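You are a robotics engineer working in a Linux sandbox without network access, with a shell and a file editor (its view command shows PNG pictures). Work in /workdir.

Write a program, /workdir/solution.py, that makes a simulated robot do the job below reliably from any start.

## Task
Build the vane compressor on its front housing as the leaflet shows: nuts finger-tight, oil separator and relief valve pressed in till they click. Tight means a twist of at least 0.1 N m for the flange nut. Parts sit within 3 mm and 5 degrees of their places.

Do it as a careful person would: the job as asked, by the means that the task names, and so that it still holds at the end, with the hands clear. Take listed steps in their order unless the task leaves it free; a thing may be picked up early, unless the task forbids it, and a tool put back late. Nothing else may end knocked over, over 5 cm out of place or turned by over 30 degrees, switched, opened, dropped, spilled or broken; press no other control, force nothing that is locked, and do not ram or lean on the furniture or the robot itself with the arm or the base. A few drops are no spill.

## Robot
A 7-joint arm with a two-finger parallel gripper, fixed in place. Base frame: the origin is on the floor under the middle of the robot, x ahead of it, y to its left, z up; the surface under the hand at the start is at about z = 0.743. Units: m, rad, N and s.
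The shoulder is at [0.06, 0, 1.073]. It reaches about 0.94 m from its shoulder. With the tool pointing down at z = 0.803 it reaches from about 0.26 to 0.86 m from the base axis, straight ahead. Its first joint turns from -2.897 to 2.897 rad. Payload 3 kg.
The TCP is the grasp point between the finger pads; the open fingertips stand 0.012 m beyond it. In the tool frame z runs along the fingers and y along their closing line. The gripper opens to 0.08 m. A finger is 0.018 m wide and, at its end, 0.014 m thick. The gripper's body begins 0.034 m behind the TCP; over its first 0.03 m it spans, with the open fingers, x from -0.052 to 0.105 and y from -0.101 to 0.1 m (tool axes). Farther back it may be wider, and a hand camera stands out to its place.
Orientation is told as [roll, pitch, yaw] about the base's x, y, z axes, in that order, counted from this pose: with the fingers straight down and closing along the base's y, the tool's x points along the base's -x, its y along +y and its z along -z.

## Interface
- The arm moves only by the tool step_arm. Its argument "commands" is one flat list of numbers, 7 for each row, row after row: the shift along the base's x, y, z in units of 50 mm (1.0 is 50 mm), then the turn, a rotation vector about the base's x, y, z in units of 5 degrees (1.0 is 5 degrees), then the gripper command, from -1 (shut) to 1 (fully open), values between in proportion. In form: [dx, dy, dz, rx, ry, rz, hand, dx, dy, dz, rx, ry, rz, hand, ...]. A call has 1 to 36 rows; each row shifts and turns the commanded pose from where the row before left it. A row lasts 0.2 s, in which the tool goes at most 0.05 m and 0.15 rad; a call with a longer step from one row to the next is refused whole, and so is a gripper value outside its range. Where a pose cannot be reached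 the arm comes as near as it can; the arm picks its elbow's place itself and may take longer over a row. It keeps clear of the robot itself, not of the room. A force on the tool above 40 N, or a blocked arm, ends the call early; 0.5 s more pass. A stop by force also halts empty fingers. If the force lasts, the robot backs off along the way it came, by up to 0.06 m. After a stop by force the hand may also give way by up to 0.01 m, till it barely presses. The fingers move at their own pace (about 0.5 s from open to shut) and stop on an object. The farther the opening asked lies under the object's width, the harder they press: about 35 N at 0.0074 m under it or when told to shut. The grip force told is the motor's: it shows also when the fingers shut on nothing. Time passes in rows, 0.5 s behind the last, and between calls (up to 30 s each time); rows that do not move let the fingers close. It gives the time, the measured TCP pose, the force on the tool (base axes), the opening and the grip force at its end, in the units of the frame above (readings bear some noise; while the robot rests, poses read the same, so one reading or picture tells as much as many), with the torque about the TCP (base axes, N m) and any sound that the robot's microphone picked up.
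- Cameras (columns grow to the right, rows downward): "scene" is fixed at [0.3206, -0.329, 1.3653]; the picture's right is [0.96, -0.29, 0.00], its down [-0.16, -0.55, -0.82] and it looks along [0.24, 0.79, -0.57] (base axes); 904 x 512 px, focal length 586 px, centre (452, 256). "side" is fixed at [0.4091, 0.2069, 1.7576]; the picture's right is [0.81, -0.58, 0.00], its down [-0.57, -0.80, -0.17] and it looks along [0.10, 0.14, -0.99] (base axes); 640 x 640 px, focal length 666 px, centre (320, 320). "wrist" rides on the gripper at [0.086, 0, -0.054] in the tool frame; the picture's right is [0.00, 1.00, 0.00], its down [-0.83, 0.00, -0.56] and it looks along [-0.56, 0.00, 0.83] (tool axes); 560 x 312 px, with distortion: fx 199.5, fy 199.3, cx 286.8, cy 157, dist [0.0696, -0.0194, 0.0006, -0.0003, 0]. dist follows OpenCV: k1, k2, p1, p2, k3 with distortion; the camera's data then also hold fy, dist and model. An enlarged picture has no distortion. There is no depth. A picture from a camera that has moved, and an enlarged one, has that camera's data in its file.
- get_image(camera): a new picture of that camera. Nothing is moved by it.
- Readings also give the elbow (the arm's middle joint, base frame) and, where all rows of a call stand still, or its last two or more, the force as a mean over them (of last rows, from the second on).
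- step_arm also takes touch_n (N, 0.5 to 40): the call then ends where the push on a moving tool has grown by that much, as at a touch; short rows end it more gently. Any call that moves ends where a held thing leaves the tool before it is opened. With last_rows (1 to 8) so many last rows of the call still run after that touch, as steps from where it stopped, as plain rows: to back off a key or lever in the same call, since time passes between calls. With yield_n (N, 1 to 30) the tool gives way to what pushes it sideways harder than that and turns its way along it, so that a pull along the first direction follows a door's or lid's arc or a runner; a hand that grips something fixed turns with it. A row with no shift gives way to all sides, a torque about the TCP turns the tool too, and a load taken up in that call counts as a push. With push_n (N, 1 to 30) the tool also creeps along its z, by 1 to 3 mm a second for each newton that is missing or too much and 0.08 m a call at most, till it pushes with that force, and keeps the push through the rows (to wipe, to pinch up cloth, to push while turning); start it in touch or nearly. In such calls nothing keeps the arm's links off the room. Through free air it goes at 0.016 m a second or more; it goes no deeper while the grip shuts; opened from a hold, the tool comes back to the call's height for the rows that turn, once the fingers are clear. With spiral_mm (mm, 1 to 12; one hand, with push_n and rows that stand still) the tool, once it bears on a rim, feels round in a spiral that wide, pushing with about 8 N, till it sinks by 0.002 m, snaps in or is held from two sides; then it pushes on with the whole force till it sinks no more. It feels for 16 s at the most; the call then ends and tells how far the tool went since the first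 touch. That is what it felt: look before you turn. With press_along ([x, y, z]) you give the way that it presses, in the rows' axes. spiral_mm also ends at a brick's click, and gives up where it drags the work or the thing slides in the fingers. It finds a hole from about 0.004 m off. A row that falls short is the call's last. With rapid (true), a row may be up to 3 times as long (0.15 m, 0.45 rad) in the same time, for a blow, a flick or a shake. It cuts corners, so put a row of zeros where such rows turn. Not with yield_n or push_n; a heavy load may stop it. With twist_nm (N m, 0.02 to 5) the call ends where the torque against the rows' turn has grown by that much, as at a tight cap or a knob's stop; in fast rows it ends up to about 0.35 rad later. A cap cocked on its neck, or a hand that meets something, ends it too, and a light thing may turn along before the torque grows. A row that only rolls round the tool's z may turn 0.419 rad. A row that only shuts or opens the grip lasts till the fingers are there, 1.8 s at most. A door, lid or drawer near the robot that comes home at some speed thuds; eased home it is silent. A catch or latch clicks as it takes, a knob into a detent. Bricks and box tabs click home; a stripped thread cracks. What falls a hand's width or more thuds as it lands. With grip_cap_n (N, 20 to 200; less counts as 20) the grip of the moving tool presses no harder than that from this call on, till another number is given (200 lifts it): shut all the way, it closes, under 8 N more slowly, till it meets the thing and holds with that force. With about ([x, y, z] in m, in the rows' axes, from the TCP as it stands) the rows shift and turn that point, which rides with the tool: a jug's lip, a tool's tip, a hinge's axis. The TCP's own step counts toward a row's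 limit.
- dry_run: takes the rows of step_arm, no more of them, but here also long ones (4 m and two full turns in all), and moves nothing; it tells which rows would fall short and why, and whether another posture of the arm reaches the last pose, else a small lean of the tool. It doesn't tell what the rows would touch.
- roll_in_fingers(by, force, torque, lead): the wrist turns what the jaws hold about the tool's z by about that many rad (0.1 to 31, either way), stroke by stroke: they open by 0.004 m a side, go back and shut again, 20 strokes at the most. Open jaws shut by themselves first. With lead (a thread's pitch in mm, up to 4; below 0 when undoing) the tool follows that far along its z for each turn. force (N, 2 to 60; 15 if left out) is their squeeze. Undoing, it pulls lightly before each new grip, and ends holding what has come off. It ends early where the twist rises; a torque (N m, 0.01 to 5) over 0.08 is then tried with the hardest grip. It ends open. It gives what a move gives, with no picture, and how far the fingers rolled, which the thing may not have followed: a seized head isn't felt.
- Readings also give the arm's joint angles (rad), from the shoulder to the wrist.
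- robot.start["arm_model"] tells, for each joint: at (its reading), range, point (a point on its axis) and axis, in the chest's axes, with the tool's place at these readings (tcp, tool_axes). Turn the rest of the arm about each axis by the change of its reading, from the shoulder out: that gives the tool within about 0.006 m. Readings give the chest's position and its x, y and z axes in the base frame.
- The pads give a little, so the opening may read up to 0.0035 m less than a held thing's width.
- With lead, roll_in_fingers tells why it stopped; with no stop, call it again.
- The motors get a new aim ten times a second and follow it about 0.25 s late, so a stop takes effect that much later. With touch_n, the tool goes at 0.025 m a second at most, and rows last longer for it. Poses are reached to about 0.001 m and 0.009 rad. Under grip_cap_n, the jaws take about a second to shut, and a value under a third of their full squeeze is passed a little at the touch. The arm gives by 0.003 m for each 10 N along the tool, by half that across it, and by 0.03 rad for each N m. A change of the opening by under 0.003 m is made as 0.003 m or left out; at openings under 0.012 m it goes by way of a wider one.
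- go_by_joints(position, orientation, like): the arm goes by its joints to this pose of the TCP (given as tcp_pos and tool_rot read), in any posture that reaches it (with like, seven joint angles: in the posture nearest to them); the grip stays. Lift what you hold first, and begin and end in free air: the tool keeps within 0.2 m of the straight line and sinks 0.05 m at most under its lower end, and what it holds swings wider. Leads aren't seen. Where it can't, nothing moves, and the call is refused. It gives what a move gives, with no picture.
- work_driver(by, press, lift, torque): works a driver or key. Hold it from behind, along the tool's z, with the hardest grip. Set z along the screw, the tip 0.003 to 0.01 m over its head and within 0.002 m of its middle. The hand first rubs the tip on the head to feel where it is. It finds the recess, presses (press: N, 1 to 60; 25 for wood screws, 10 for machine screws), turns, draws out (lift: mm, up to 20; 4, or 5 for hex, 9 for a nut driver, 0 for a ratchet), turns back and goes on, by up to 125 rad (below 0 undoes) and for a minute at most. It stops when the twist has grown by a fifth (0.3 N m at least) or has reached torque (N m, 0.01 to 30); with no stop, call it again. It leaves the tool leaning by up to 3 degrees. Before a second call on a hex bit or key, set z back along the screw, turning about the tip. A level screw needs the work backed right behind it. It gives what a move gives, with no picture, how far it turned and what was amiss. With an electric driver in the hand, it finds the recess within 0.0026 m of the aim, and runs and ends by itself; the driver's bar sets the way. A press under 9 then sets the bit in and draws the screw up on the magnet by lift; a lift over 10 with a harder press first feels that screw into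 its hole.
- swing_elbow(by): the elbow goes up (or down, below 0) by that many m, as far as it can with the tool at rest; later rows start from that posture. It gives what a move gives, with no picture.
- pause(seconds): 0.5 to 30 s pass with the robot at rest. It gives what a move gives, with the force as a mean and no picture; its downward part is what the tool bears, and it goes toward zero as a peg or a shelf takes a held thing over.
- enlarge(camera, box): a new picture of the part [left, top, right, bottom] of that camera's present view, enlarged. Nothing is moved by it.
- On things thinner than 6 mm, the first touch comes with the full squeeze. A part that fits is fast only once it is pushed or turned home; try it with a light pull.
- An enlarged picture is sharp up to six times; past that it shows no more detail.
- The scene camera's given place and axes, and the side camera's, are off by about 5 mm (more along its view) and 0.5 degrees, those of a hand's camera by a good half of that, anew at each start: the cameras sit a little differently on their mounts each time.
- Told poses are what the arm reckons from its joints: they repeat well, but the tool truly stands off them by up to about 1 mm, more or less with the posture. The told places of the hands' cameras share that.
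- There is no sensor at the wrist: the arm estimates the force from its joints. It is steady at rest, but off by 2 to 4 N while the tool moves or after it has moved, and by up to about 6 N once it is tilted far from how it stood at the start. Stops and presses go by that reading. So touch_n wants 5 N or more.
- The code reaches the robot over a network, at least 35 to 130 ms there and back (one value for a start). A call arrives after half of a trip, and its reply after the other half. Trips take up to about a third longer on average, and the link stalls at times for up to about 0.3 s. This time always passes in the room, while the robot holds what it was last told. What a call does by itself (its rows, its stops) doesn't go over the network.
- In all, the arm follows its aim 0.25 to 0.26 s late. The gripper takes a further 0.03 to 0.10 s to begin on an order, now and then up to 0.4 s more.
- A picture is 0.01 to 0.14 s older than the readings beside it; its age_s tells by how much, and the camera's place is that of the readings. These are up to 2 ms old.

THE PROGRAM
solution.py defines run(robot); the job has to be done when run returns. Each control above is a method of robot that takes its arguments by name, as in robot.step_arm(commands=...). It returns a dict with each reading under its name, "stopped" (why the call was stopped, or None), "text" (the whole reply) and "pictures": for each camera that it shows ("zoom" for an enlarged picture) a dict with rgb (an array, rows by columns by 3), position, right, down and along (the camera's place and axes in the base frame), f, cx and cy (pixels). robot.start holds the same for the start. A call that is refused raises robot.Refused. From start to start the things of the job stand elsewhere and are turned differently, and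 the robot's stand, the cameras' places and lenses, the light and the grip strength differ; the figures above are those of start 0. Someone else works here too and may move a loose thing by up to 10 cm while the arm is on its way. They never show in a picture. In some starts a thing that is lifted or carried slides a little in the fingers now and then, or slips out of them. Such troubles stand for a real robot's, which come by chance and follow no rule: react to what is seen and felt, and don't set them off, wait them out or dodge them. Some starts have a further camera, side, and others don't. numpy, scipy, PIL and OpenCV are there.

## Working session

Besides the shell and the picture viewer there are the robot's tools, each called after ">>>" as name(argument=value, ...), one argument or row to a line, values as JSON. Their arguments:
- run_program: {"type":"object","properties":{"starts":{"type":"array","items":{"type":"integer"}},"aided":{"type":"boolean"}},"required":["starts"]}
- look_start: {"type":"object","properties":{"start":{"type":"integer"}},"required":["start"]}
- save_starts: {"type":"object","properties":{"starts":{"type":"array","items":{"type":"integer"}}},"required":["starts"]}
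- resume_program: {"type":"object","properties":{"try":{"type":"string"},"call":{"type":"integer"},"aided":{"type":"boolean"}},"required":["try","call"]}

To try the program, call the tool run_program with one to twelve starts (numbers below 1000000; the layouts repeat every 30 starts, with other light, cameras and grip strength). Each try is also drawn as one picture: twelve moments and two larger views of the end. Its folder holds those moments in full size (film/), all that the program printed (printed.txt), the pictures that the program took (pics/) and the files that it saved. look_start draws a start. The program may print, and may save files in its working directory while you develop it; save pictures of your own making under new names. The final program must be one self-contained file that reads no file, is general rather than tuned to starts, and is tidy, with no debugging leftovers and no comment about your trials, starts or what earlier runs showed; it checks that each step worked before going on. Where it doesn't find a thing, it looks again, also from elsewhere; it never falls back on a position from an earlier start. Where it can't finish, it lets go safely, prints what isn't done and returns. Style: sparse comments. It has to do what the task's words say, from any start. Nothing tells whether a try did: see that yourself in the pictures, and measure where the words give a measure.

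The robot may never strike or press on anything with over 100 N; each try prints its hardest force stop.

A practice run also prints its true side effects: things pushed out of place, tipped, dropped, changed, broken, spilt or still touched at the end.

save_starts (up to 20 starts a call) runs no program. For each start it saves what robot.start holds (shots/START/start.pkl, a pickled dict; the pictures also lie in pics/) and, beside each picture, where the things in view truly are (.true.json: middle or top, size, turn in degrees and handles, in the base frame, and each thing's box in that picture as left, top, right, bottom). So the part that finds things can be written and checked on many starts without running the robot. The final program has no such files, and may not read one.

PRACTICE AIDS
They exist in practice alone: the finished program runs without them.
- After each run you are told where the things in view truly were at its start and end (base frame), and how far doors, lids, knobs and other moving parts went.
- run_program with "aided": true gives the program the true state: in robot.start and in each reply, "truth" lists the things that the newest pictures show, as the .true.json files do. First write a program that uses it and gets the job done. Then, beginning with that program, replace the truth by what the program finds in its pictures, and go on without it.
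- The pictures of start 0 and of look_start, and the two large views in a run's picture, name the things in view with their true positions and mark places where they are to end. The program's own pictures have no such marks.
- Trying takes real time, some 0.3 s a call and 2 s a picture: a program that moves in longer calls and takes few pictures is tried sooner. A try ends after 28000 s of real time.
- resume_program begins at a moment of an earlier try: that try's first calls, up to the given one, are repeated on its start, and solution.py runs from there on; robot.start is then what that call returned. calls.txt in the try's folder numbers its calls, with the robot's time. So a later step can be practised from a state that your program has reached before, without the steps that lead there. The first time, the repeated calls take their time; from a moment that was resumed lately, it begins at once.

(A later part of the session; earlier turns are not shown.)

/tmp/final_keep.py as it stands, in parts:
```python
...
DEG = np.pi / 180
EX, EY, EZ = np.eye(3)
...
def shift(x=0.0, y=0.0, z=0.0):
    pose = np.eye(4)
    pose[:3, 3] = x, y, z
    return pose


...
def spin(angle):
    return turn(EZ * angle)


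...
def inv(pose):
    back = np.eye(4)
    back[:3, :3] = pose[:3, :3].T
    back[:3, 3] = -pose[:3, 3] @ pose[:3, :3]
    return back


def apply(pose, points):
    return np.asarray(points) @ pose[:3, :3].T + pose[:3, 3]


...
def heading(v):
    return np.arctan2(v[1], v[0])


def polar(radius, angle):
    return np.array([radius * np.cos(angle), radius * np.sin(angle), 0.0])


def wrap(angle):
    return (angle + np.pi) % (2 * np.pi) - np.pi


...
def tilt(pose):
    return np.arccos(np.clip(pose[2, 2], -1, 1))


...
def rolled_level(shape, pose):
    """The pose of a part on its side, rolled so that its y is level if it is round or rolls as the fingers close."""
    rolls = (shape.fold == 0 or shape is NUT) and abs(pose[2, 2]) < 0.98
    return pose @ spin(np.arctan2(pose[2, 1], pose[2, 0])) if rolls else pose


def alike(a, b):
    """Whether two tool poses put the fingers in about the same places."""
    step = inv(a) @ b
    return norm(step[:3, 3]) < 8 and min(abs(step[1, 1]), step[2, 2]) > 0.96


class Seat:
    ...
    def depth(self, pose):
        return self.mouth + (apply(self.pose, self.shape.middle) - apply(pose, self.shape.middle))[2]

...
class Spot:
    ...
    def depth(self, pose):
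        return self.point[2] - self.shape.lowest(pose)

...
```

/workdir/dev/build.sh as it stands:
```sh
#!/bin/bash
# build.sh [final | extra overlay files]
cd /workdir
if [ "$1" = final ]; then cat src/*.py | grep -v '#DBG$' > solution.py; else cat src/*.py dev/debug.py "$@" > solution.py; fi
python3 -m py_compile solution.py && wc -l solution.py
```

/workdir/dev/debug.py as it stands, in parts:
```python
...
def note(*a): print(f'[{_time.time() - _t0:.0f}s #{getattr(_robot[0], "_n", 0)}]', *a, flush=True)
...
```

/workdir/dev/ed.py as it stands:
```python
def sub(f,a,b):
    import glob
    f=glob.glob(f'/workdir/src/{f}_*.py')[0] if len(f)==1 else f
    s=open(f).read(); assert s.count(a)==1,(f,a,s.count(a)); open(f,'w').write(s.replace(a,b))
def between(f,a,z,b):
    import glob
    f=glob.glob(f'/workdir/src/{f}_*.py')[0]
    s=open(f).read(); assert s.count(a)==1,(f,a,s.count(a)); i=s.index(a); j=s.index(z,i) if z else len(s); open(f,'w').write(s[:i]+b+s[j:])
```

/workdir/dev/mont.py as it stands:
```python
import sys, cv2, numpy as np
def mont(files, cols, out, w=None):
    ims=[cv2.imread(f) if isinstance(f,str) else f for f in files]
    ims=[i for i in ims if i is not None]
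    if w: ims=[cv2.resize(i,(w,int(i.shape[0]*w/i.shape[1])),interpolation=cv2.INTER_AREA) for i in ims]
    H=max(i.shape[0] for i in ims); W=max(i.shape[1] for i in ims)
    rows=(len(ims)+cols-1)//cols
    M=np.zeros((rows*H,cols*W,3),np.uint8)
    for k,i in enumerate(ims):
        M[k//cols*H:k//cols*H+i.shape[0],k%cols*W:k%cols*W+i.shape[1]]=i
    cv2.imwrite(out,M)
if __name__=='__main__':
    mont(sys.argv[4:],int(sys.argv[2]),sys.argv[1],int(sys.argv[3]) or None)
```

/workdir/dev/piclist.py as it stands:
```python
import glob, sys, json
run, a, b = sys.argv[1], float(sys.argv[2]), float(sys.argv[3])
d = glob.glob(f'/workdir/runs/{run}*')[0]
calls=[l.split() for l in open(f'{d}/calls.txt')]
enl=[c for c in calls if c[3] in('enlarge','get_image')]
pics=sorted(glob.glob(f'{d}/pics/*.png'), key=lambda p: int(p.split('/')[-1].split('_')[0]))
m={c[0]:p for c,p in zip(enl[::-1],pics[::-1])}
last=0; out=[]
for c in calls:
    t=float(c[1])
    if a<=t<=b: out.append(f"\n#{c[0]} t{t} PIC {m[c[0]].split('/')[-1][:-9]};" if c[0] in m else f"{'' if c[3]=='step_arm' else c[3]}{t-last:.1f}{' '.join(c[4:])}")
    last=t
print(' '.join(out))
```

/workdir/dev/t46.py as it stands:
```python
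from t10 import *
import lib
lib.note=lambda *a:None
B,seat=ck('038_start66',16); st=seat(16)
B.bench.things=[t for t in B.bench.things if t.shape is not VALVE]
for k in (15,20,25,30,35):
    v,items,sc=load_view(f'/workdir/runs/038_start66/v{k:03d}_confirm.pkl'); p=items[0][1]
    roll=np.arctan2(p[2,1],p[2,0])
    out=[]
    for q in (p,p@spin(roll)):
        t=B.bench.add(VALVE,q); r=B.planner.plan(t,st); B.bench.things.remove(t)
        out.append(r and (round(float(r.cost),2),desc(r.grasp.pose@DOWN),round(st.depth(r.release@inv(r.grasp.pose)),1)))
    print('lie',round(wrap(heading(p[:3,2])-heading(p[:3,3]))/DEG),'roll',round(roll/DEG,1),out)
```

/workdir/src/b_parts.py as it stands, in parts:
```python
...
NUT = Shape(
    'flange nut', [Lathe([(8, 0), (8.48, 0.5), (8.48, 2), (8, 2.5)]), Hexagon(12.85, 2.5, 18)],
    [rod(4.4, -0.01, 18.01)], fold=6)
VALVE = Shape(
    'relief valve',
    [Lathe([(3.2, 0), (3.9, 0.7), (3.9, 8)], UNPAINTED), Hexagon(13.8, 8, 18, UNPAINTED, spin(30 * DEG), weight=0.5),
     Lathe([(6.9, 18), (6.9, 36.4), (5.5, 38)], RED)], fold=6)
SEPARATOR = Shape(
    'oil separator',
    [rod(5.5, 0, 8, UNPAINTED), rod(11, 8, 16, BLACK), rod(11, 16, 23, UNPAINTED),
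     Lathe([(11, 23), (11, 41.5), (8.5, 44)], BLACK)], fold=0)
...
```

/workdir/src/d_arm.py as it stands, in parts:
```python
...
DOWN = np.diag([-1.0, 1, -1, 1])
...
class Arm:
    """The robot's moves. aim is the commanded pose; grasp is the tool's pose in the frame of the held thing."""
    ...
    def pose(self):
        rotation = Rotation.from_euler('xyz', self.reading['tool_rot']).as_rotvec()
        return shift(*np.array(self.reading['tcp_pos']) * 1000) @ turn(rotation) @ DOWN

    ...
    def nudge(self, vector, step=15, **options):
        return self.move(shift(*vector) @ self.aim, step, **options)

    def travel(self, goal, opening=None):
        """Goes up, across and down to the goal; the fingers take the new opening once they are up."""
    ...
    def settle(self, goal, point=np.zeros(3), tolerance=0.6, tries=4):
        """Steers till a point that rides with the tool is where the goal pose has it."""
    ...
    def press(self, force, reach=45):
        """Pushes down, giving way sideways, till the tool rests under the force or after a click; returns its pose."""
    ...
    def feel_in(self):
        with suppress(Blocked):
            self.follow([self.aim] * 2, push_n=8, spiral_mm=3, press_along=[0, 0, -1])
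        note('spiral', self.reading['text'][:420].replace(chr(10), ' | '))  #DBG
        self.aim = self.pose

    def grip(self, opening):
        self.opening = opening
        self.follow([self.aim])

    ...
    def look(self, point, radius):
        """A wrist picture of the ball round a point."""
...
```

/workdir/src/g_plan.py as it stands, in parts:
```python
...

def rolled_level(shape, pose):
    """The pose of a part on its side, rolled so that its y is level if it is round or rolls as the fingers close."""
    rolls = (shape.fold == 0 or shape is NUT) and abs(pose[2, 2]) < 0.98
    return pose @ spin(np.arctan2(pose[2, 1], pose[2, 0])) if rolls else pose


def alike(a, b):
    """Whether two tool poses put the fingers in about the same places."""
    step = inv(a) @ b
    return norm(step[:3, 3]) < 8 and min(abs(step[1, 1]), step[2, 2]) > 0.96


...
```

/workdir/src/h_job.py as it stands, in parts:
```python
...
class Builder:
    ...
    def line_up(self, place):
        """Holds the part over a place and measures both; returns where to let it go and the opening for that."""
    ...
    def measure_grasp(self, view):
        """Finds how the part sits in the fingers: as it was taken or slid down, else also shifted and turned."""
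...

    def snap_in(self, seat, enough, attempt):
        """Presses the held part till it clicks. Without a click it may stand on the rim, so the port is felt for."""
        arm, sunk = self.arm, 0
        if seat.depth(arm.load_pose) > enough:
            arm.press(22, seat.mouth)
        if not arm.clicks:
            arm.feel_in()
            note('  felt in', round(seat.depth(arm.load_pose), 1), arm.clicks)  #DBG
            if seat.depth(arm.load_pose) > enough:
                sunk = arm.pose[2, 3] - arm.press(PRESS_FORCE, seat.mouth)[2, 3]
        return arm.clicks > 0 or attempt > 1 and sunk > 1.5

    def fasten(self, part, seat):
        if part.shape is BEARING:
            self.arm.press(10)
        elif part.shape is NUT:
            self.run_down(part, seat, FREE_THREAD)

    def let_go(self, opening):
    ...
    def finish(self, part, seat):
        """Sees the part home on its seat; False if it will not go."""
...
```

```bash
cd /workdir/dev; cat > /tmp/e.py <<'E'
from ed import *
between('h','    def snap_in(','    def fasten(','''    def snap_in(self, seat, enough, attempt):
        """Presses the held part; True once it clicks or is seen to stand upright in its port, not on the rim."""
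        arm = self.arm
        for feeling in (False, True):
            if feeling:
                arm.feel_in()
                note('  felt in', round(seat.depth(arm.load_pose), 1), arm.clicks)  #DBG
            if seat.depth(arm.load_pose) > enough:
                arm.press(22, seat.mouth)
                if arm.clicks:
                    return True
                self.measure_grasp(arm.look(apply(arm.load_pose, seat.shape.middle), 45))
                note('  no click', round(seat.depth(arm.load_pose), 1), round(tilt(arm.load_pose) / DEG, 1))  #DBG
                if tilt(arm.load_pose) < 10 * DEG and seat.depth(arm.load_pose) > 3 - 0.7 * attempt:
                    return True
        return False

''')
between('g','def rolled_level(','def alike(','''def rolled_level(shape, pose):
    """The pose of a part on its side, rolled so that the fingers close level, if it is round or rolls in them."""
    rolls = (shape.fold == 0 or shape in (NUT, VALVE)) and abs(pose[2, 2]) < 0.98
    sides = 24 if shape is VALVE else 1
    return pose @ spin(wrap(sides * np.arctan2(pose[2, 1], pose[2, 0])) / sides) if rolls else pose


''')
sub('d',"""        note('spiral', self.reading['text'][:420].replace(chr(10), ' | '))  #DBG\n""","")
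E
PYTHONPATH=. python3 /tmp/e.py; python3 t46.py
cat > snaptest.py <<'E'


_lead = Builder.lead_in
_todo = {VALVE: [('rim', 1.7, 0), ('rim', 1.8, 200), ('weak', 0, 0), ('topple', 1.7, 90), None, ('topple', 2.2, 180)], SEPARATOR: []}
def _lead_test(self, place, goal, attempt):
    arm = self.arm; todo = _todo[arm.held.shape]
    while todo and place.guide:
        job = todo.pop(0)
        if job is None: continue
        kind, r, a = job
        off = shift(*polar(r, heading(arm.pose[:3, 0]) + a * DEG)) @ goal
        if kind == 'topple':
            self.snap_in = lambda *a: True
            _lead(self, place, off, 0); del self.snap_in
            note('RESULT let go at', round(place.depth(arm.load_pose), 1))
            if place.depth(arm.load_pose) > 1.2: todo.insert(0, (kind, r + 0.7, a)); goal, _ = self.line_up(place); continue
            return True
        if kind == 'rim': self.snap_in = lambda s, e, k: Builder.snap_in(self, s, -1, k)
        if kind == 'weak': arm.press = lambda f, *a: Arm.press(arm, min(f, 14), *a)
        ok = _lead(self, place, off, 0)
        self.__dict__.pop('snap_in', None); arm.__dict__.pop('press', None)
        note('RESULT', job, ok, round(place.depth(arm.load_pose), 1), arm.clicks)
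        if ok:
            held = arm.held; tool = goal @ shift(z=35.5) @ spin(heading(-arm.grasp[:3, 0])) @ DOWN
            self.let_go(21)
            if kind == 'weak': note('RESULT finish', self.finish(held, place), arm.clicks); held.slack = True
            arm.travel(shift(z=25) @ tool, 21); arm.settle(tool); arm.grip(0); arm.held, arm.grasp = held, inv(goal) @ tool
        arm.nudge(16 * EZ, 2); arm.clicks = 0
        goal, _ = self.line_up(place)
    return _lead(self, place, goal, attempt)
Builder.lead_in = _lead_test
E
python3 resume.py 034_start66 16 17; ./build.sh /tmp/ov.py dev/snaptest.py
```

```text
lie 165 roll 176.7 [None, None]
lie 102 roll 176.7 [(2.86, '(-9.3,0.0,27.1) yaw 0.0 tilt 45.0', np.float64(2.2)), (2.86, '(-9.3,0.0,27.1) yaw 0.0 tilt 45.0', np.float64(2.2))]
lie 62 roll 176.8 [(2.82, '(-9.3,0.0,27.1) yaw 0.0 tilt 45.0', np.float64(2.2)), (2.82, '(-9.3,0.0,27.1) yaw 0.0 tilt 45.0', np.float64(2.2))]
lie -44 roll -177.3 [(2.8, '(-9.3,0.0,27.1) yaw 0.0 tilt 45.0', np.float64(2.2)), (2.8, '(-9.3,0.0,27.1) yaw 0.0 tilt 45.0', np.float64(2.2))]
lie 104 roll 178.9 [(2.86, '(-9.3,0.0,27.1) yaw 0.0 tilt 45.0', np.float64(2.2)), (2.86, '(-9.3,0.0,27.1) yaw 0.0 tilt 45.0', np.float64(2.2))]
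[]
2279 solution.py
```

>>> resume_program(
  try="034_start66",
  call=598,
)

```text
start 66: the program ran to its end; ended at 1441 s after 240 calls; force stops 0; side effects: none; picture: runs/039_start66/film.png
truly, at the start (base frame, m): needle bearing middle [0.505, 0.083, 0.749], turned -80.0 degrees; needle bearing middle [0.781, -0.015, 0.749], turned -75.0 degrees; oval cylinder middle [0.511, 0.186, 0.761], turned -13.0 degrees; slotted rotor middle [0.403, -0.055, 0.793], turned 126.0 degrees; vane middle [0.526, -0.154, 0.766], turned -19.0 degrees; vane middle [0.517, -0.178, 0.766], turned -19.0 degrees; vane middle [0.509, -0.203, 0.766], turned -19.0 degrees; vane middle [0.5, -0.227, 0.766], turned -19.0 degrees; vane middle [0.492, -0.252, 0.766], turned -19.0 degrees; valve sleeve middle [0.705, -0.269, 0.761], turned 148.0 degrees; valve sleeve middle [0.617, -0.105, 0.761], turned 134.0 degrees; end plate middle [0.684, 0.106, 0.754], turned -103.0 degrees; flange nut middle [0.494, -0.033, 0.75], turned -86.0 degrees; flange nut middle [0.592, 0.08, 0.75], turned 28.0 degrees; flange nut middle [0.56, 0.005, 0.75], turned -82.0 degrees; flange nut middle [0.564, -0.106, 0.75], turned -134.0 degrees
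truly, at the end (base frame, m): needle bearing middle [0.659, -0.035, 0.861], turned -79.0 degrees; oval cylinder middle [0.658, -0.034, 0.823], turned -103.0 degrees; slotted rotor middle [0.659, -0.034, 0.817], turned 115.0 degrees; end plate middle [0.658, -0.035, 0.856], turned -103.0 degrees; flange nut middle [0.696, -0.019, 0.866], turned -54.0 degrees; flange nut middle [0.64, 0.002, 0.866], turned 65.0 degrees; flange nut middle [0.685, -0.065, 0.866], turned -54.0 degrees; flange nut middle [0.625, -0.059, 0.866], turned -174.0 degrees; oil separator middle [0.6, -0.282, 0.773], turned -109.0 degrees; relief valve middle [0.624, -0.027, 0.868], turned 107.0 degrees; vane rack middle [0.577, -0.227, 0.763], turned -109.0 degrees
```

```bash
cd /workdir; grep -v -E '^\s*$|  press |settled|<|drift|raised|gauge \[' runs/039_start66/printed.txt | cut -c1-190 | cut -d' ' -f2- | head -120
```

```text
#1] resumed [-0.61  0.17  0.19]
#1] checkpoint 16 [-0.066, 0.276, -0.038, 2.147, 0.016, 0.721, 0.049]
#1] ===== relief valve 16 1069.0
#1] plan 0.45 Seat True part (248.0,-60.8,-52.0) yaw 84.0 tilt 0.0 grasp (0.0,0.0,35.5) yaw 0.0 tilt 0.0 28 lean 0 strain 0
#3]   recheck 0.7 [-0.43  0.06 -0.  ] -0.8
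#7]   gripped 12.8 41.2 [-1.6  2.  -0.9]
#9] heard thud
relief valve slipped out of the fingers
#10]   suspects [(0.61, '(224.7,-57.3,-44.0) yaw 169.4 tilt 0.0'), (0.58, '(224.8,-57.3,-44.0) yaw 107.6 tilt 0.0'), (0.31, '(230.3,-23.2,-37.1) yaw 140.2 tilt 90.0'), (0.31, '(249.5,-6
#11]   confirm relief valve [0.7] (225.1,-57.9,-44.0) yaw 167.4 tilt 0.0
#13]   confirm relief valve [0.68] (225.1,-57.9,-44.0) yaw 166.9 tilt 0.0
#13] plan 0.4 Seat True part (225.1,-57.9,-44.0) yaw 166.9 tilt 0.0 grasp (0.0,0.0,35.5) yaw 0.0 tilt 0.0 28 lean 0 strain 0
#15]   recheck 0.68 [-0.17  0.15 -0.  ] -1.8
#19]   gripped 13.0 40.6 [-1.6  1.4  1.6]
#22]   in hand 0.43 [ 0.   -0.14  0.17]
#22]   grasp now 0.58(1.6,-0.2,-0.9)0.6deg
#25]   led in 0.8 of 8.0 True [-2.8  1.3  1.4] [ 0.09 -0.23]
#28]   eased in 0.8
#34]   in hand 0.53 [ 0.    0.24 -0.09]
#34]   no click 1.0 0.2
#35]   felt in 4.7 0
#39] heard snap
#41] RESULT ('rim', 1.7, 0) True 10.5 1
#47] heard pop
#49]   in hand 0.45 [ 0.   -0.37 -1.1 ]
#49]   grasp now 0.62(-0.9,-0.4,-0.2)4.1deg
#51]   in hand 0.59 [-0.   -0.05  0.15]
#54]   led in 2.5 of 8.0 True [0.1 1.3 2.9] [ 0.6  -0.19]
#58] heard snap
#60] RESULT ('rim', 1.8, 200) True 9.2 1
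#67] heard pop
#69]   in hand 0.54 [ 0.   -0.56  0.84]
#72]   led in 1.6 of 8.0 True [-0.6 -0.5  2.5] [0.3  0.09]
#80]   in hand 0.54 [ 0.    0.44 -0.27]
#80]   no click 4.0 0.3
#80] RESULT ('weak', 0, 0) True 4.0 0
#83]   gauged 0.64 3.0
#87] heard snap
#89]   pressed to 0.2
#91]   gauged 0.64 0.0
#91] RESULT finish True 1
#96] heard pop
#98]   in hand 0.5 [ 0.   -0.5   0.75]
#101]   led in -0.6 of 8.0 True [-4.3  2.5  2.4] [-0.8   0.73]
#106]   eased in 1.4
#106] RESULT let go at 1.4
#108]   in hand 0.38 [0.   0.03 0.33]
#108]   grasp now 0.50(1.5,0.2,-1.0)2.6deg
#111]   led in 0.5 of 8.0 True [-2.9  0.7  1.2] [ 0.38 -0.29]
#114]   eased in 0.5
#114] RESULT let go at 0.5
#116] heard thud
#117]   gauged 0.04 0.0
#120]   gauged 0.04 0.0
#123]   gauged 0.03 0.0
relief valve is not on its seat
#124]   suspects []
#127]   suspects []
#129]   suspects [(0.55, '(-32.3,-250.5,-55.1) yaw 140.2 tilt 90.0'), (0.35, '(-76.1,-215.6,-55.1) yaw 140.1 tilt 90.0'), (0.22, '(-55.5,-230.1,-24.0) yaw -17.9 tilt 180.0'), (0.2, '(-
#131]   confirm relief valve [0.55] (-32.1,-249.8,-54.9) yaw 50.8 tilt 90.0
#133]   confirm relief valve [0.55] (-32.2,-250.1,-55.1) yaw 51.5 tilt 90.0
#135] plan 2.74 Seat True part (-32.2,-250.1,-55.1) yaw 51.5 tilt 90.0 grasp (-9.3,0.0,27.1) yaw 0.0 tilt 45.0 28 lean 45 strain 0
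#138]   recheck 0.66 [-0.3  -0.22  0.  ] 0.2
#143]   gripped 12.6 41.0 [-1.8  2.6  3.1]
#147]   in hand 0.54 [-0.    0.1  -0.19]
#151]   led in 0.1 of 2.2 True [-3.3  2.5 -0.2] [-0.1   0.11]
#153]   eased in 0.1
#153] RESULT let go at 0.1
#159]   gauged 0.06 0.0
#161]   gauged 0.03 0.0
#164]   gauged 0.05 0.0
relief valve is not on its seat
#165]   suspects [(0.48, '(0.5,-36.0,60.9) yaw 140.0 tilt 90.0'), (0.24, '(34.6,6.6,60.9) yaw 140.2 tilt 90.0'), (0.16, '(0.9,-25.2,54.0) yaw 90.6 tilt 0.0'), (0.16, '(-15.3,-29.9,60.9
#166]   confirm relief valve [0.52] (0.6,-36.1,61.1) yaw -47.5 tilt 90.0
#169]   confirm relief valve [0.52] (0.5,-36.1,61.0) yaw -47.3 tilt 90.0
#170] plan 5.77 Spot False part (0.5,-36.1,61.0) yaw -47.3 tilt 90.0 grasp (-1.3,8.8,19.0) yaw 20.0 tilt 90.0 52.0 lean 10 strain 0
#172]   recheck 0.63 [ 0.06 -0.12 -0.  ] -0.0
#176]   gripped 37.0 41.1 [-0.5  2.5  0.8]
#181]   in hand 0.56 [ 0.   -0.1  -1.06]
#186]   led in -0.4 of -0.0 False [-1.8  0.9  3.4] [0.42 0.11]
#192]   suspects [(0.46, '(-114.6,-172.9,-55.1) yaw 140.1 tilt 90.0'), (0.29, '(-156.4,-208.3,-55.1) yaw 140.2 tilt 90.0'), (0.19, '(-157.7,-172.8,-55.1) yaw 140.1 tilt 90.0'), (0.17, 
#194]   confirm relief valve [0.55] (-113.3,-174.2,-54.9) yaw 128.5 tilt 90.0
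#196]   confirm relief valve [0.53] (-113.4,-174.2,-54.9) yaw 129.3 tilt 90.0
#198] plan 2.73 Seat True part (-113.4,-174.2,-54.9) yaw 129.3 tilt 90.0 grasp (-9.3,0.0,27.1) yaw 0.0 tilt 45.0 28 lean 45 strain 0
#201]   recheck 0.58 [ 0.07 -0.19 -0.  ] 0.0
#206]   gripped 12.8 40.6 [2.1 1.4 4. ]
#210]   in hand 0.61 [ 0.   -0.03 -1.52]
#210]   grasp now 0.61(0.0,-0.0,-1.5)0.0deg
#216]   led in 1.7 of 2.2 False [-8.7  0.8  6.1] [-0.62  0.15]
#221] heard snap
#229]   gauged 0.59 0.0
#237]   pressed to -0.0
#239]   gauged 0.65 0.0
#239] checkpoint 17 [-0.194, 0.244, 0.143, 2.166, -0.054, 0.737, 0.218]
compressor is built.
#241] END
#241] ODD peak MB 234 cpu 35
```

```bash
cd /workdir; python3 dev/piclist.py 037_start21 640 1080 | cut -c1-120; echo; for r in runs/03[0-4]_start*; do sed -n '/===== flange/,/===== relief/p' $r/printed.txt | grep -E 'led in|eased in|felt in|slipped' | sed -E 's/.*(led in|eased in|felt in) +([-0-9.]+).*/\1 \2/; s/led in //' | tr '\n' ';'; echo; done
```

```text
4.4 
#389 t643.1 PIC 433; 1.7 1.8 1.2 1.2 1.2 1.1 1.2 0.9 1.6 
#399 t655.1 PIC 444; 2.1 1.5 1.2 1.1 1.2 1.2 1.1 1.2 1.1 1.2 1.5 1.6 
#412 t671.2 PIC 457; 3.2 
#414 t674.4 PIC 459; 1.0 1.6 1.0 0.9 1.6 3.7 
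#421 t684.3 PIC 467; 1.7 1.5 2.4 3.6 1.1 3.3 3.1 3.2 3.2 3.1 3.1 3.1 3.2 3.9 3.9 3.2 3.1 3.3 3.1 3.0 0.9 3.6 1.4 0.9 1.0
#453 t759.1 PIC 500; 4.7 
#455 t763.8 PIC 503; 1.0 1.5 1.0 0.9 1.6 4.0 
#462 t773.9 PIC 510; 1.6 1.0 0.9 1.0 1.0 1.3 1.9 4.1 0.7 3.2 3.7 3.2 3.5 3.2 3.8 3.1 3.6 3.2 3.6 3.1 3.4 3.2 3.5 3.2 3.4
#499 t852.9 PIC 549; 3.4 
#501 t856.4 PIC 551; 0.9 1.5 1.0 0.9 1.6 4.0 
#508 t866.3 PIC 558; 1.7 0.9 1.3 2.0 3.6 0.7 3.2 3.4 3.1 3.6 3.2 3.5 3.2 3.4 3.1 3.6 3.2 3.4 3.1 3.4 3.2 3.7 1.3 1.0 1.0
#542 t941.5 PIC 594; 3.8 
#544 t945.4 PIC 596; 0.8 1.6 1.0 0.9 1.6 2.5 
#551 t953.8 PIC 603; dry_run13.3 3.3 
#554 t970.5 PIC 606; dry_run1.4 6.5 
#557 t978.5 PIC 609; dry_run3.4 dry_run0.0 dry_run0.1 4.0 
#562 t986.0 PIC 614; 1.9 1.4 1.0 0.9 1.4 1.5 dry_run0.1 6.6 
#571 t1000.8 PIC 624; 1.5 1.0 1.3 1.0 1.6 dry_run0.0 1.8 4.8 
#580 t1013.8 PIC 633; 6.2 
#582 t1020.1 PIC 635; 4.4 
#584 t1024.8 PIC 637; dry_run1.9 dry_run0.1 dry_run0.0 3.6 
#589 t1030.4 PIC 642; 1.1 1.8 1.0 0.9 1.0 1.5 dry_run0.2 3.4 
#598 t1041.4 PIC 651; 1.6 1.3 1.3 1.5 dry_run0.1 1.8 5.1 
#606 t1054.2 PIC 660; 5.0 
#608 t1059.3 PIC 662; 4.2 
#610 t1063.6 PIC 664; 2.9 
#612 t1066.6 PIC 666; 0.8 1.6 0.9 1.0 0.9 1.6 4.2 
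#620 t1077.7 PIC 674; 1.6


-0.2;-0.4;-0.2;-1.2;

-0.6;-0.3;-0.2;-0.4;-0.4;
-0.2;-0.0;-0.3;-0.4;-0.3;
0.5;the flange nut slipped out of the fingers;the flange nut slipped out of the fingers;the flange nut slipped out of the fingers;the flange nut slipped out of the fingers;the flange nut slipped out of the fingers;the flange nut slipped out of the fingers;the flange nut slipped out of the fingers;the flange nut slipped out of the fingers;the flange nut slipped out of the fingers;the flange nut slipped out of the fingers;
-0.2;-0.4;-0.5;-0.4;
-0.4;-0.2;-0.5;-0.4;

-0.2;-0.5;-0.3;1.2;-0.2;
the flange nut slipped out of the fingers;-0.3;-0.1;-0.5;0.2;-0.3;
-0.2;-1.5;-1.7;the flange nut slipped out of the fingers;0.1;-0.3;-0.3;0.0;-1.6;

-0.5;-0.5;-0.6;-0.9;
0.0;-0.0;-0.7;-0.2;-0.5;
-0.1;-0.6;-0.3;0.0;the flange nut slipped out of the fingers;-0.2;
-0.0;-0.1;0.0;-0.5;
```

```bash
cd /workdir; dev/build.sh final; awk 'length>120' solution.py | wc -l; diff /tmp/final_037.py solution.py; cp solution.py /tmp/final_040.py
```

```text
2143 solution.py
0
675a676,677
>     # The paint alone does not tell one end from the other.
>     flips = [np.eye(4)] if shape.two_way else [np.eye(4), turn(EX * np.pi)]
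677c679
<     while votes.max() > 0 and len(found) < 30:
---
>     while votes.max() > 0 and len(found) < 30 * len(flips):
689,690c691,692
<         for k in np.argsort(-scores)[:5]:
<             pose = shift(*places[k]) @ turn(Rotation.from_matrix(turns[k]).as_rotvec()) @ shift(*-middle)
---
>         for k, flip in itertools.product(np.argsort(-scores)[:5], flips):
>             pose = shift(*places[k]) @ turn(Rotation.from_matrix(turns[k]).as_rotvec()) @ flip @ shift(*-middle)
906c908
<     def press(self, force):
---
>     def press(self, force, reach=45):
912c914
<             if still and (load[2] > force - 2 or self.clicks > clicks) or reached[2, 3] < top - 45:
---
>             if still and (load[2] > force - 2 or self.clicks > clicks) or reached[2, 3] < top - reach:
1284a1287,1288
>         # A part may seem to cut a little into what it leans on; less is allowed where it is easily mistaken.
>         doubtful = (shape.paint == STEEL or shape is VANE) and shape.lowest(pose) > self.bench.table + 5
1286c1290
<                 and self.bench.room(shape, shift(z=3) @ pose, [*skip, self.leaflet]) > -0.7
---
>                 and self.bench.room(shape, shift(z=3) @ pose, [*skip, self.leaflet]) > (-0.7 if doubtful else -2.5)
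1485,1487c1489,1492
<     """The pose of a part on its side, rolled so that its y is level if it is round or rolls as the fingers close."""
<     rolls = (shape.fold == 0 or shape is NUT) and abs(pose[2, 2]) < 0.98
<     return pose @ spin(np.arctan2(pose[2, 1], pose[2, 0])) if rolls else pose
---
>     """The pose of a part on its side, rolled so that the fingers close level, if it is round or rolls in them."""
>     rolls = (shape.fold == 0 or shape in (NUT, VALVE)) and abs(pose[2, 2]) < 0.98
>     sides = 24 if shape is VALVE else 1
>     return pose @ spin(wrap(sides * np.arctan2(pose[2, 1], pose[2, 0])) / sides) if rolls else pose
1928,1929c1933,1936
<         for swings in ([0], np.arange(-45, 46, 7.5) * DEG):
<             other, turned = fit([about(apply(arm.pose, 5 * EZ), frame[:3, 1] * a) @ seen for a in swings], free)
---
>         slid = [shift(z=z) @ pose for z in range(-21, 22, 3)]
>         swung = [about(apply(arm.pose, 5 * EZ), frame[:3, 1] * a * DEG) @ seen for a in np.arange(-45, 46, 7.5)]
>         for starts in ([seen], slid + swung):
>             other, turned = fit(starts, free)
1931c1938
<             if clear or large and len(swings) == 1:
---
>             if clear or large and len(starts) == 1:
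1958,1960c1965,1968
<         arm.settle(shift(z=depth + 3) @ tool, foot)
<         heights = np.r_[np.arange(depth + 2, depth - 6, -1.2), np.arange(depth - 6, 0, -3)]
<         arm.follow([shift(z=h) @ tool for h in (*heights[heights > 0], 0, -0.7)], touch_n=8)
---
>         if not arm.move(shift(z=depth + 3) @ tool, 5, touch_n=12):
>             arm.settle(shift(z=depth + 3) @ tool, foot)
>             heights = np.r_[np.arange(depth + 2, depth - 6, -1.2), np.arange(depth - 6, 0, -3)]
>             arm.follow([shift(z=h) @ tool for h in (*heights[heights > 0], 0, -0.7)], touch_n=8)
1963a1972,1973
>         if shape in SNAP_FITS and place.guide:
>             return self.snap_in(place, enough, attempt)
1968c1978,1979
<     def fasten(self, part, seat):
---
>     def snap_in(self, seat, enough, attempt):
>         """Presses the held part; True once it clicks or is seen to stand upright in its port, not on the rim."""
1970,1973c1981,1995
<         if part.shape in SNAP_FITS:
<             arm.press(22)
<         elif part.shape is BEARING:
<             arm.press(10)
---
>         for feeling in (False, True):
>             if feeling:
>                 arm.feel_in()
>             if seat.depth(arm.load_pose) > enough:
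>                 arm.press(22, seat.mouth)
>                 if arm.clicks:
>                     return True
>                 self.measure_grasp(arm.look(apply(arm.load_pose, seat.shape.middle), 45))
>                 if tilt(arm.load_pose) < 10 * DEG and seat.depth(arm.load_pose) > 3 - 0.7 * attempt:
>                     return True
>         return False
> 
>     def fasten(self, part, seat):
>         if part.shape is BEARING:
>             self.arm.press(10)
2082c2104
<         if felt is None and shape is not NUT:
---
>         if felt is None and shape is not NUT and (shape not in SNAP_FITS or self.arm.clicks):
```

>>> run_program(
  starts=[23,24,25,26],
)

```text
start 23: the program ran to its end; ended at 1146 s after 677 calls; force stops 0; side effects: none; picture: runs/040_start23/film.png
truly, at the start (base frame, m): needle bearing middle [0.46, 0.632, 0.752], turned 131.0 degrees; needle bearing middle [0.52, 0.551, 0.752], turned -173.0 degrees; oval cylinder middle [0.382, 0.555, 0.764], turned -45.0 degrees; slotted rotor middle [0.614, 0.124, 0.796], turned 114.0 degrees; vane middle [0.611, 0.282, 0.769], turned 33.0 degrees; vane middle [0.626, 0.26, 0.769], turned 33.0 degrees; vane middle [0.64, 0.238, 0.769], turned 33.0 degrees; vane middle [0.654, 0.217, 0.769], turned 33.0 degrees; vane middle [0.669, 0.195, 0.769], turned 33.0 degrees; valve sleeve middle [0.618, 0.35, 0.764], turned 76.0 degrees; valve sleeve middle [0.422, 0.229, 0.764], turned -10.0 degrees; end plate middle [0.31, 0.716, 0.757], turned 171.0 degrees; flange nut middle [0.391, 0.457, 0.753], turned -43.0 degrees; flange nut middle [0.388, 0.376, 0.753], turned -54.0 degrees; flange nut middle [0.446, 0.355, 0.753], turned -26.0 degrees; flange nut middle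 [0.497, 0.315, 0.753], turned 28.0 degrees
truly, at the end (base frame, m): needle bearing middle [0.548, 0.42, 0.864], turned 130.0 degrees; needle bearing middle [0.548, 0.419, 0.798], turned 165.0 degrees; oval cylinder middle [0.547, 0.419, 0.826], turned -58.0 degrees; slotted rotor middle [0.548, 0.42, 0.82], turned 92.0 degrees; vane middle [0.56, 0.433, 0.826], turned -160.0 degrees; vane middle [0.564, 0.412, 0.826], turned -52.0 degrees; vane middle [0.545, 0.401, 0.826], turned -124.0 degrees; vane middle [0.53, 0.416, 0.826], turned 165.0 degrees; vane middle [0.539, 0.435, 0.826], turned 93.0 degrees; valve sleeve middle [0.514, 0.398, 0.826], turned 58.0 degrees; valve sleeve middle [0.581, 0.441, 0.826], turned 123.0 degrees; end plate middle [0.547, 0.419, 0.859], turned -58.0 degrees; flange nut middle [0.543, 0.379, 0.869], turned -11.0 degrees; flange nut middle [0.589, 0.418, 0.869], turned -73.0 degrees; flange nut middle [0.563, 0.457, 0.869], turned -13.0 degrees; flange nut middle [0.508, 0.431, 0.869], turned 48.0 degrees
the relief valve slipped out of the fingers
The compressor is built.

start 24: the program ran to its end; ended at 1113 s after 656 calls; force stops 0; side effects: none; picture: runs/040_start24/film.png
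truly, at the start (base frame, m): needle bearing middle [0.753, 0.157, 0.745], turned 174.0 degrees; needle bearing middle [0.686, 0.239, 0.745], turned 0.0 degrees; oval cylinder middle [0.514, 0.148, 0.757], turned -157.0 degrees; slotted rotor middle [0.706, -0.185, 0.789], turned 9.0 degrees; vane middle [0.496, -0.246, 0.761], turned -16.0 degrees; vane middle [0.489, -0.271, 0.761], turned -16.0 degrees; vane middle [0.482, -0.296, 0.761], turned -16.0 degrees; vane middle [0.474, -0.321, 0.761], turned -16.0 degrees; vane middle [0.467, -0.346, 0.761], turned -16.0 degrees; valve sleeve middle [0.414, -0.269, 0.756], turned 165.0 degrees; valve sleeve middle [0.352, -0.197, 0.756], turned 6.0 degrees; end plate middle [0.713, 0.053, 0.75], turned -112.0 degrees; flange nut middle [0.503, 0.047, 0.746], turned -81.0 degrees; flange nut middle [0.551, 0.031, 0.746], turned -121.0 degrees; flange nut middle [0.479, -0.079, 0.746], turned -80.0 degrees; flange nut middle [0.583, -0.212, 0.746], turned -15.0 degrees
truly, at the end (base frame, m): needle bearing middle [0.624, -0.095, 0.791], turned 172.0 degrees; needle bearing middle [0.624, -0.095, 0.857], turned 14.0 degrees; oval cylinder middle [0.624, -0.095, 0.819], turned -102.0 degrees; slotted rotor middle [0.624, -0.095, 0.813], turned 43.0 degrees; vane middle [0.628, -0.113, 0.819], turned -101.0 degrees; vane middle [0.609, -0.105, 0.818], turned -173.0 degrees; vane middle [0.61, -0.084, 0.819], turned 115.0 degrees; vane middle [0.63, -0.078, 0.818], turned 43.0 degrees; vane middle [0.642, -0.096, 0.819], turned -29.0 degrees; valve sleeve middle [0.663, -0.104, 0.818], turned 140.0 degrees; valve sleeve middle [0.585, -0.087, 0.818], turned -4.0 degrees; end plate middle [0.624, -0.095, 0.852],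 turned -102.0 degrees; flange nut middle [0.591, -0.12, 0.862], turned -61.0 degrees; flange nut middle [0.651, -0.125, 0.862], turned -123.0 degrees; flange nut middle [0.661, -0.079, 0.862], turned -62.0 degrees; flange nut middle [0.604, -0.059, 0.862], turned -60.0 degrees
The compressor is built.

start 25: the program ran to its end; ended at 1263 s after 716 calls; force stops 0; side effects: none; picture: runs/040_start25/film.png
truly, at the start (base frame, m): needle bearing middle [0.256, 0.786, 0.739], turned 58.0 degrees; needle bearing middle [0.335, 0.78, 0.739], turned 2.0 degrees; oval cylinder middle [0.31, 0.621, 0.751], turned -131.0 degrees; slotted rotor middle [0.729, 0.378, 0.783], turned 70.0 degrees; vane middle [0.54, 0.327, 0.756], turned 36.0 degrees; vane middle [0.555, 0.306, 0.756], turned 36.0 degrees; vane middle [0.57, 0.285, 0.756], turned 36.0 degrees; vane middle [0.586, 0.264, 0.756], turned 36.0 degrees; vane middle [0.601, 0.243, 0.756], turned 36.0 degrees; valve sleeve middle [0.818, 0.385, 0.751], turned -105.0 degrees; valve sleeve middle [0.578, 0.435, 0.751], turned -21.0 degrees; end plate middle [0.457, 0.688, 0.744], turned -55.0 degrees; flange nut middle [0.397, 0.573, 0.74], turned -126.0 degrees; flange nut middle [0.381, 0.482, 0.74], turned -43.0 degrees; flange nut middle [0.438, 0.418, 0.74], turned -28.0 degrees; flange nut middle [0.389, 0.409, 0.74], turned -55.0 degrees
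truly, at the end (base frame, m): needle bearing middle [0.512, 0.497, 0.786], turned -160.0 degrees; needle bearing middle [0.513, 0.497, 0.852], turned 10.0 degrees; oval cylinder middle [0.512, 0.497, 0.813], turned -47.0 degrees; slotted rotor middle [0.512, 0.497, 0.807], turned 25.0 degrees; vane middle [0.523, 0.511, 0.813], turned 26.0 degrees; vane middle [0.529, 0.491, 0.813], turned -46.0 degrees; vane middle [0.512, 0.479, 0.813], turned -118.0 degrees; vane middle [0.495, 0.492, 0.813], turned 169.0 degrees; vane middle [0.502, 0.512, 0.813], turned 97.0 degrees; valve sleeve middle [0.483, 0.47, 0.813], turned 30.0 degrees; valve sleeve middle [0.541, 0.524, 0.813], turned -9.0 degrees; end plate middle [0.513, 0.497, 0.846], turned -46.0 degrees; flange nut middle [0.514, 0.456, 0.856], turned -63.0 degrees; flange nut middle [0.552, 0.503, 0.856], turned -3.0 degrees; flange nut middle [0.52, 0.537, 0.856], turned -3.0 degrees; flange nut middle [0.471, 0.501, 0.856], turned -62.0 degrees
the flange nut is no longer where it was
The compressor is built.

start 26: the program ran to its end; ended at 1168 s after 688 calls; force stops 0; side effects: none; picture: runs/040_start26/film.png
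truly, at the start (base frame, m): needle bearing middle [0.79, 0.302, 0.753], turned -88.0 degrees; needle bearing middle [0.672, 0.552, 0.753], turned 40.0 degrees; oval cylinder middle [0.454, 0.361, 0.765], turned -39.0 degrees; slotted rotor middle [0.808, -0.047, 0.797], turned -151.0 degrees; vane middle [0.591, -0.028, 0.77], turned -26.0 degrees; vane middle [0.579, -0.051, 0.77], turned -26.0 degrees; vane middle [0.568, -0.075, 0.77], turned -26.0 degrees; vane middle [0.556, -0.098, 0.77], turned -26.0 degrees; vane middle [0.545, -0.121, 0.77], turned -26.0 degrees; valve sleeve middle [0.511, 0.182, 0.765], turned 65.0 degrees; valve sleeve middle [0.511, 0.133, 0.765], turned -71.0 degrees; end plate middle [0.623, 0.329, 0.758], turned 73.0 degrees; flange nut middle [0.569, 0.231, 0.754], turned -54.0 degrees; flange nut middle [0.669, 0.239, 0.754], turned 19.0 degrees; flange nut middle [0.55, 0.114, 0.754], turned -87.0 degrees; flange nut middle [0.559, 0.054, 0.754], turned -52.0 degrees
truly, at the end (base frame, m): needle bearing middle [0.677, 0.133, 0.799], turned 86.0 degrees; needle bearing middle [0.677, 0.133, 0.865], turned 37.0 degrees; oval cylinder middle [0.676, 0.133, 0.827], turned -84.0 degrees; slotted rotor middle [0.677, 0.133, 0.821], turned -156.0 degrees; vane middle [0.694, 0.137, 0.827], turned -12.0 degrees; vane middle [0.687, 0.117, 0.827], turned -84.0 degrees; vane middle [0.665, 0.119, 0.827], turned -156.0 degrees; vane middle [0.66, 0.139, 0.827], turned 132.0 degrees; vane middle [0.678, 0.151, 0.827], turned -120.0 degrees; valve sleeve middle [0.716, 0.137, 0.827], turned -153.0 degrees; valve sleeve middle [0.638, 0.129, 0.827], turned -67.0 degrees; end plate middle [0.676, 0.132, 0.86], turned -85.0 degrees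; flange nut middle [0.712, 0.113, 0.87], turned -46.0 degrees; flange nut middle [0.653, 0.099, 0.87], turned 16.0 degrees; flange nut middle [0.708, 0.159, 0.87], turned -108.0 degrees; flange nut middle [0.647, 0.162, 0.87], turned -44.0 degrees
The compressor is built.
```

```bash
cd /workdir; cmp solution.py /tmp/final_040.py && echo same; cd dev; PYTHONPATH=.:$PYTHONPATH python3 mont.py /tmp/m2.png 4 420 $(for r in 040_start23 040_start24 040_start25 040_start26 037_start19 037_start22; do ls ../runs/$r/pics/*.png | tail -5 | sed -n '1p;5p'; done)
```

```text
same
```

View /tmp/m2.png

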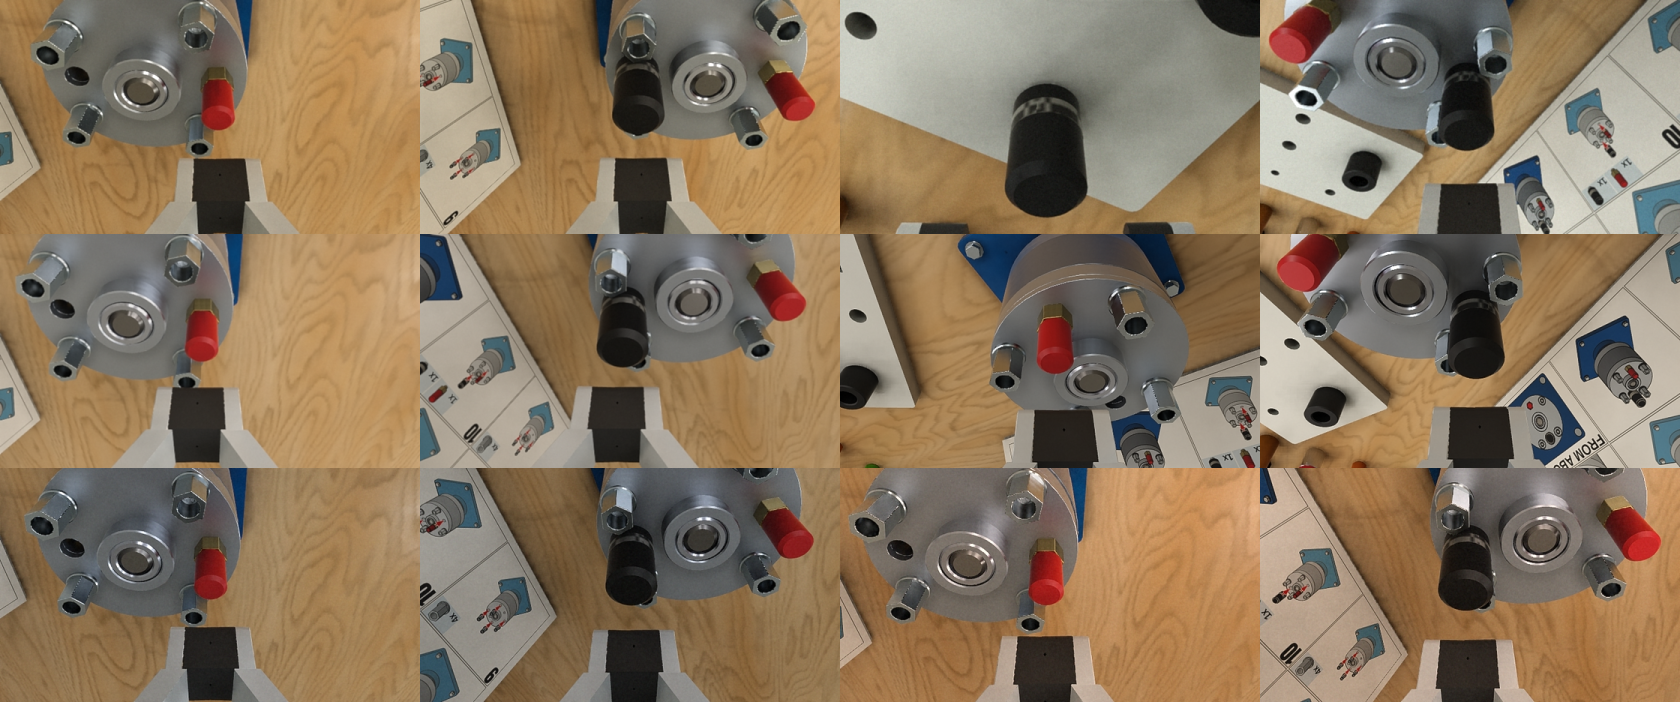

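```bash
cd /workdir && cmp solution.py /tmp/final_040.py && echo same && wc -l solution.py && grep -c DBG solution.py; ls runs | tail -8
```

```text
same
2143 solution.py
0
037_start21
037_start22
038_start66
039_start66
040_start23
040_start24
040_start25
040_start26
```

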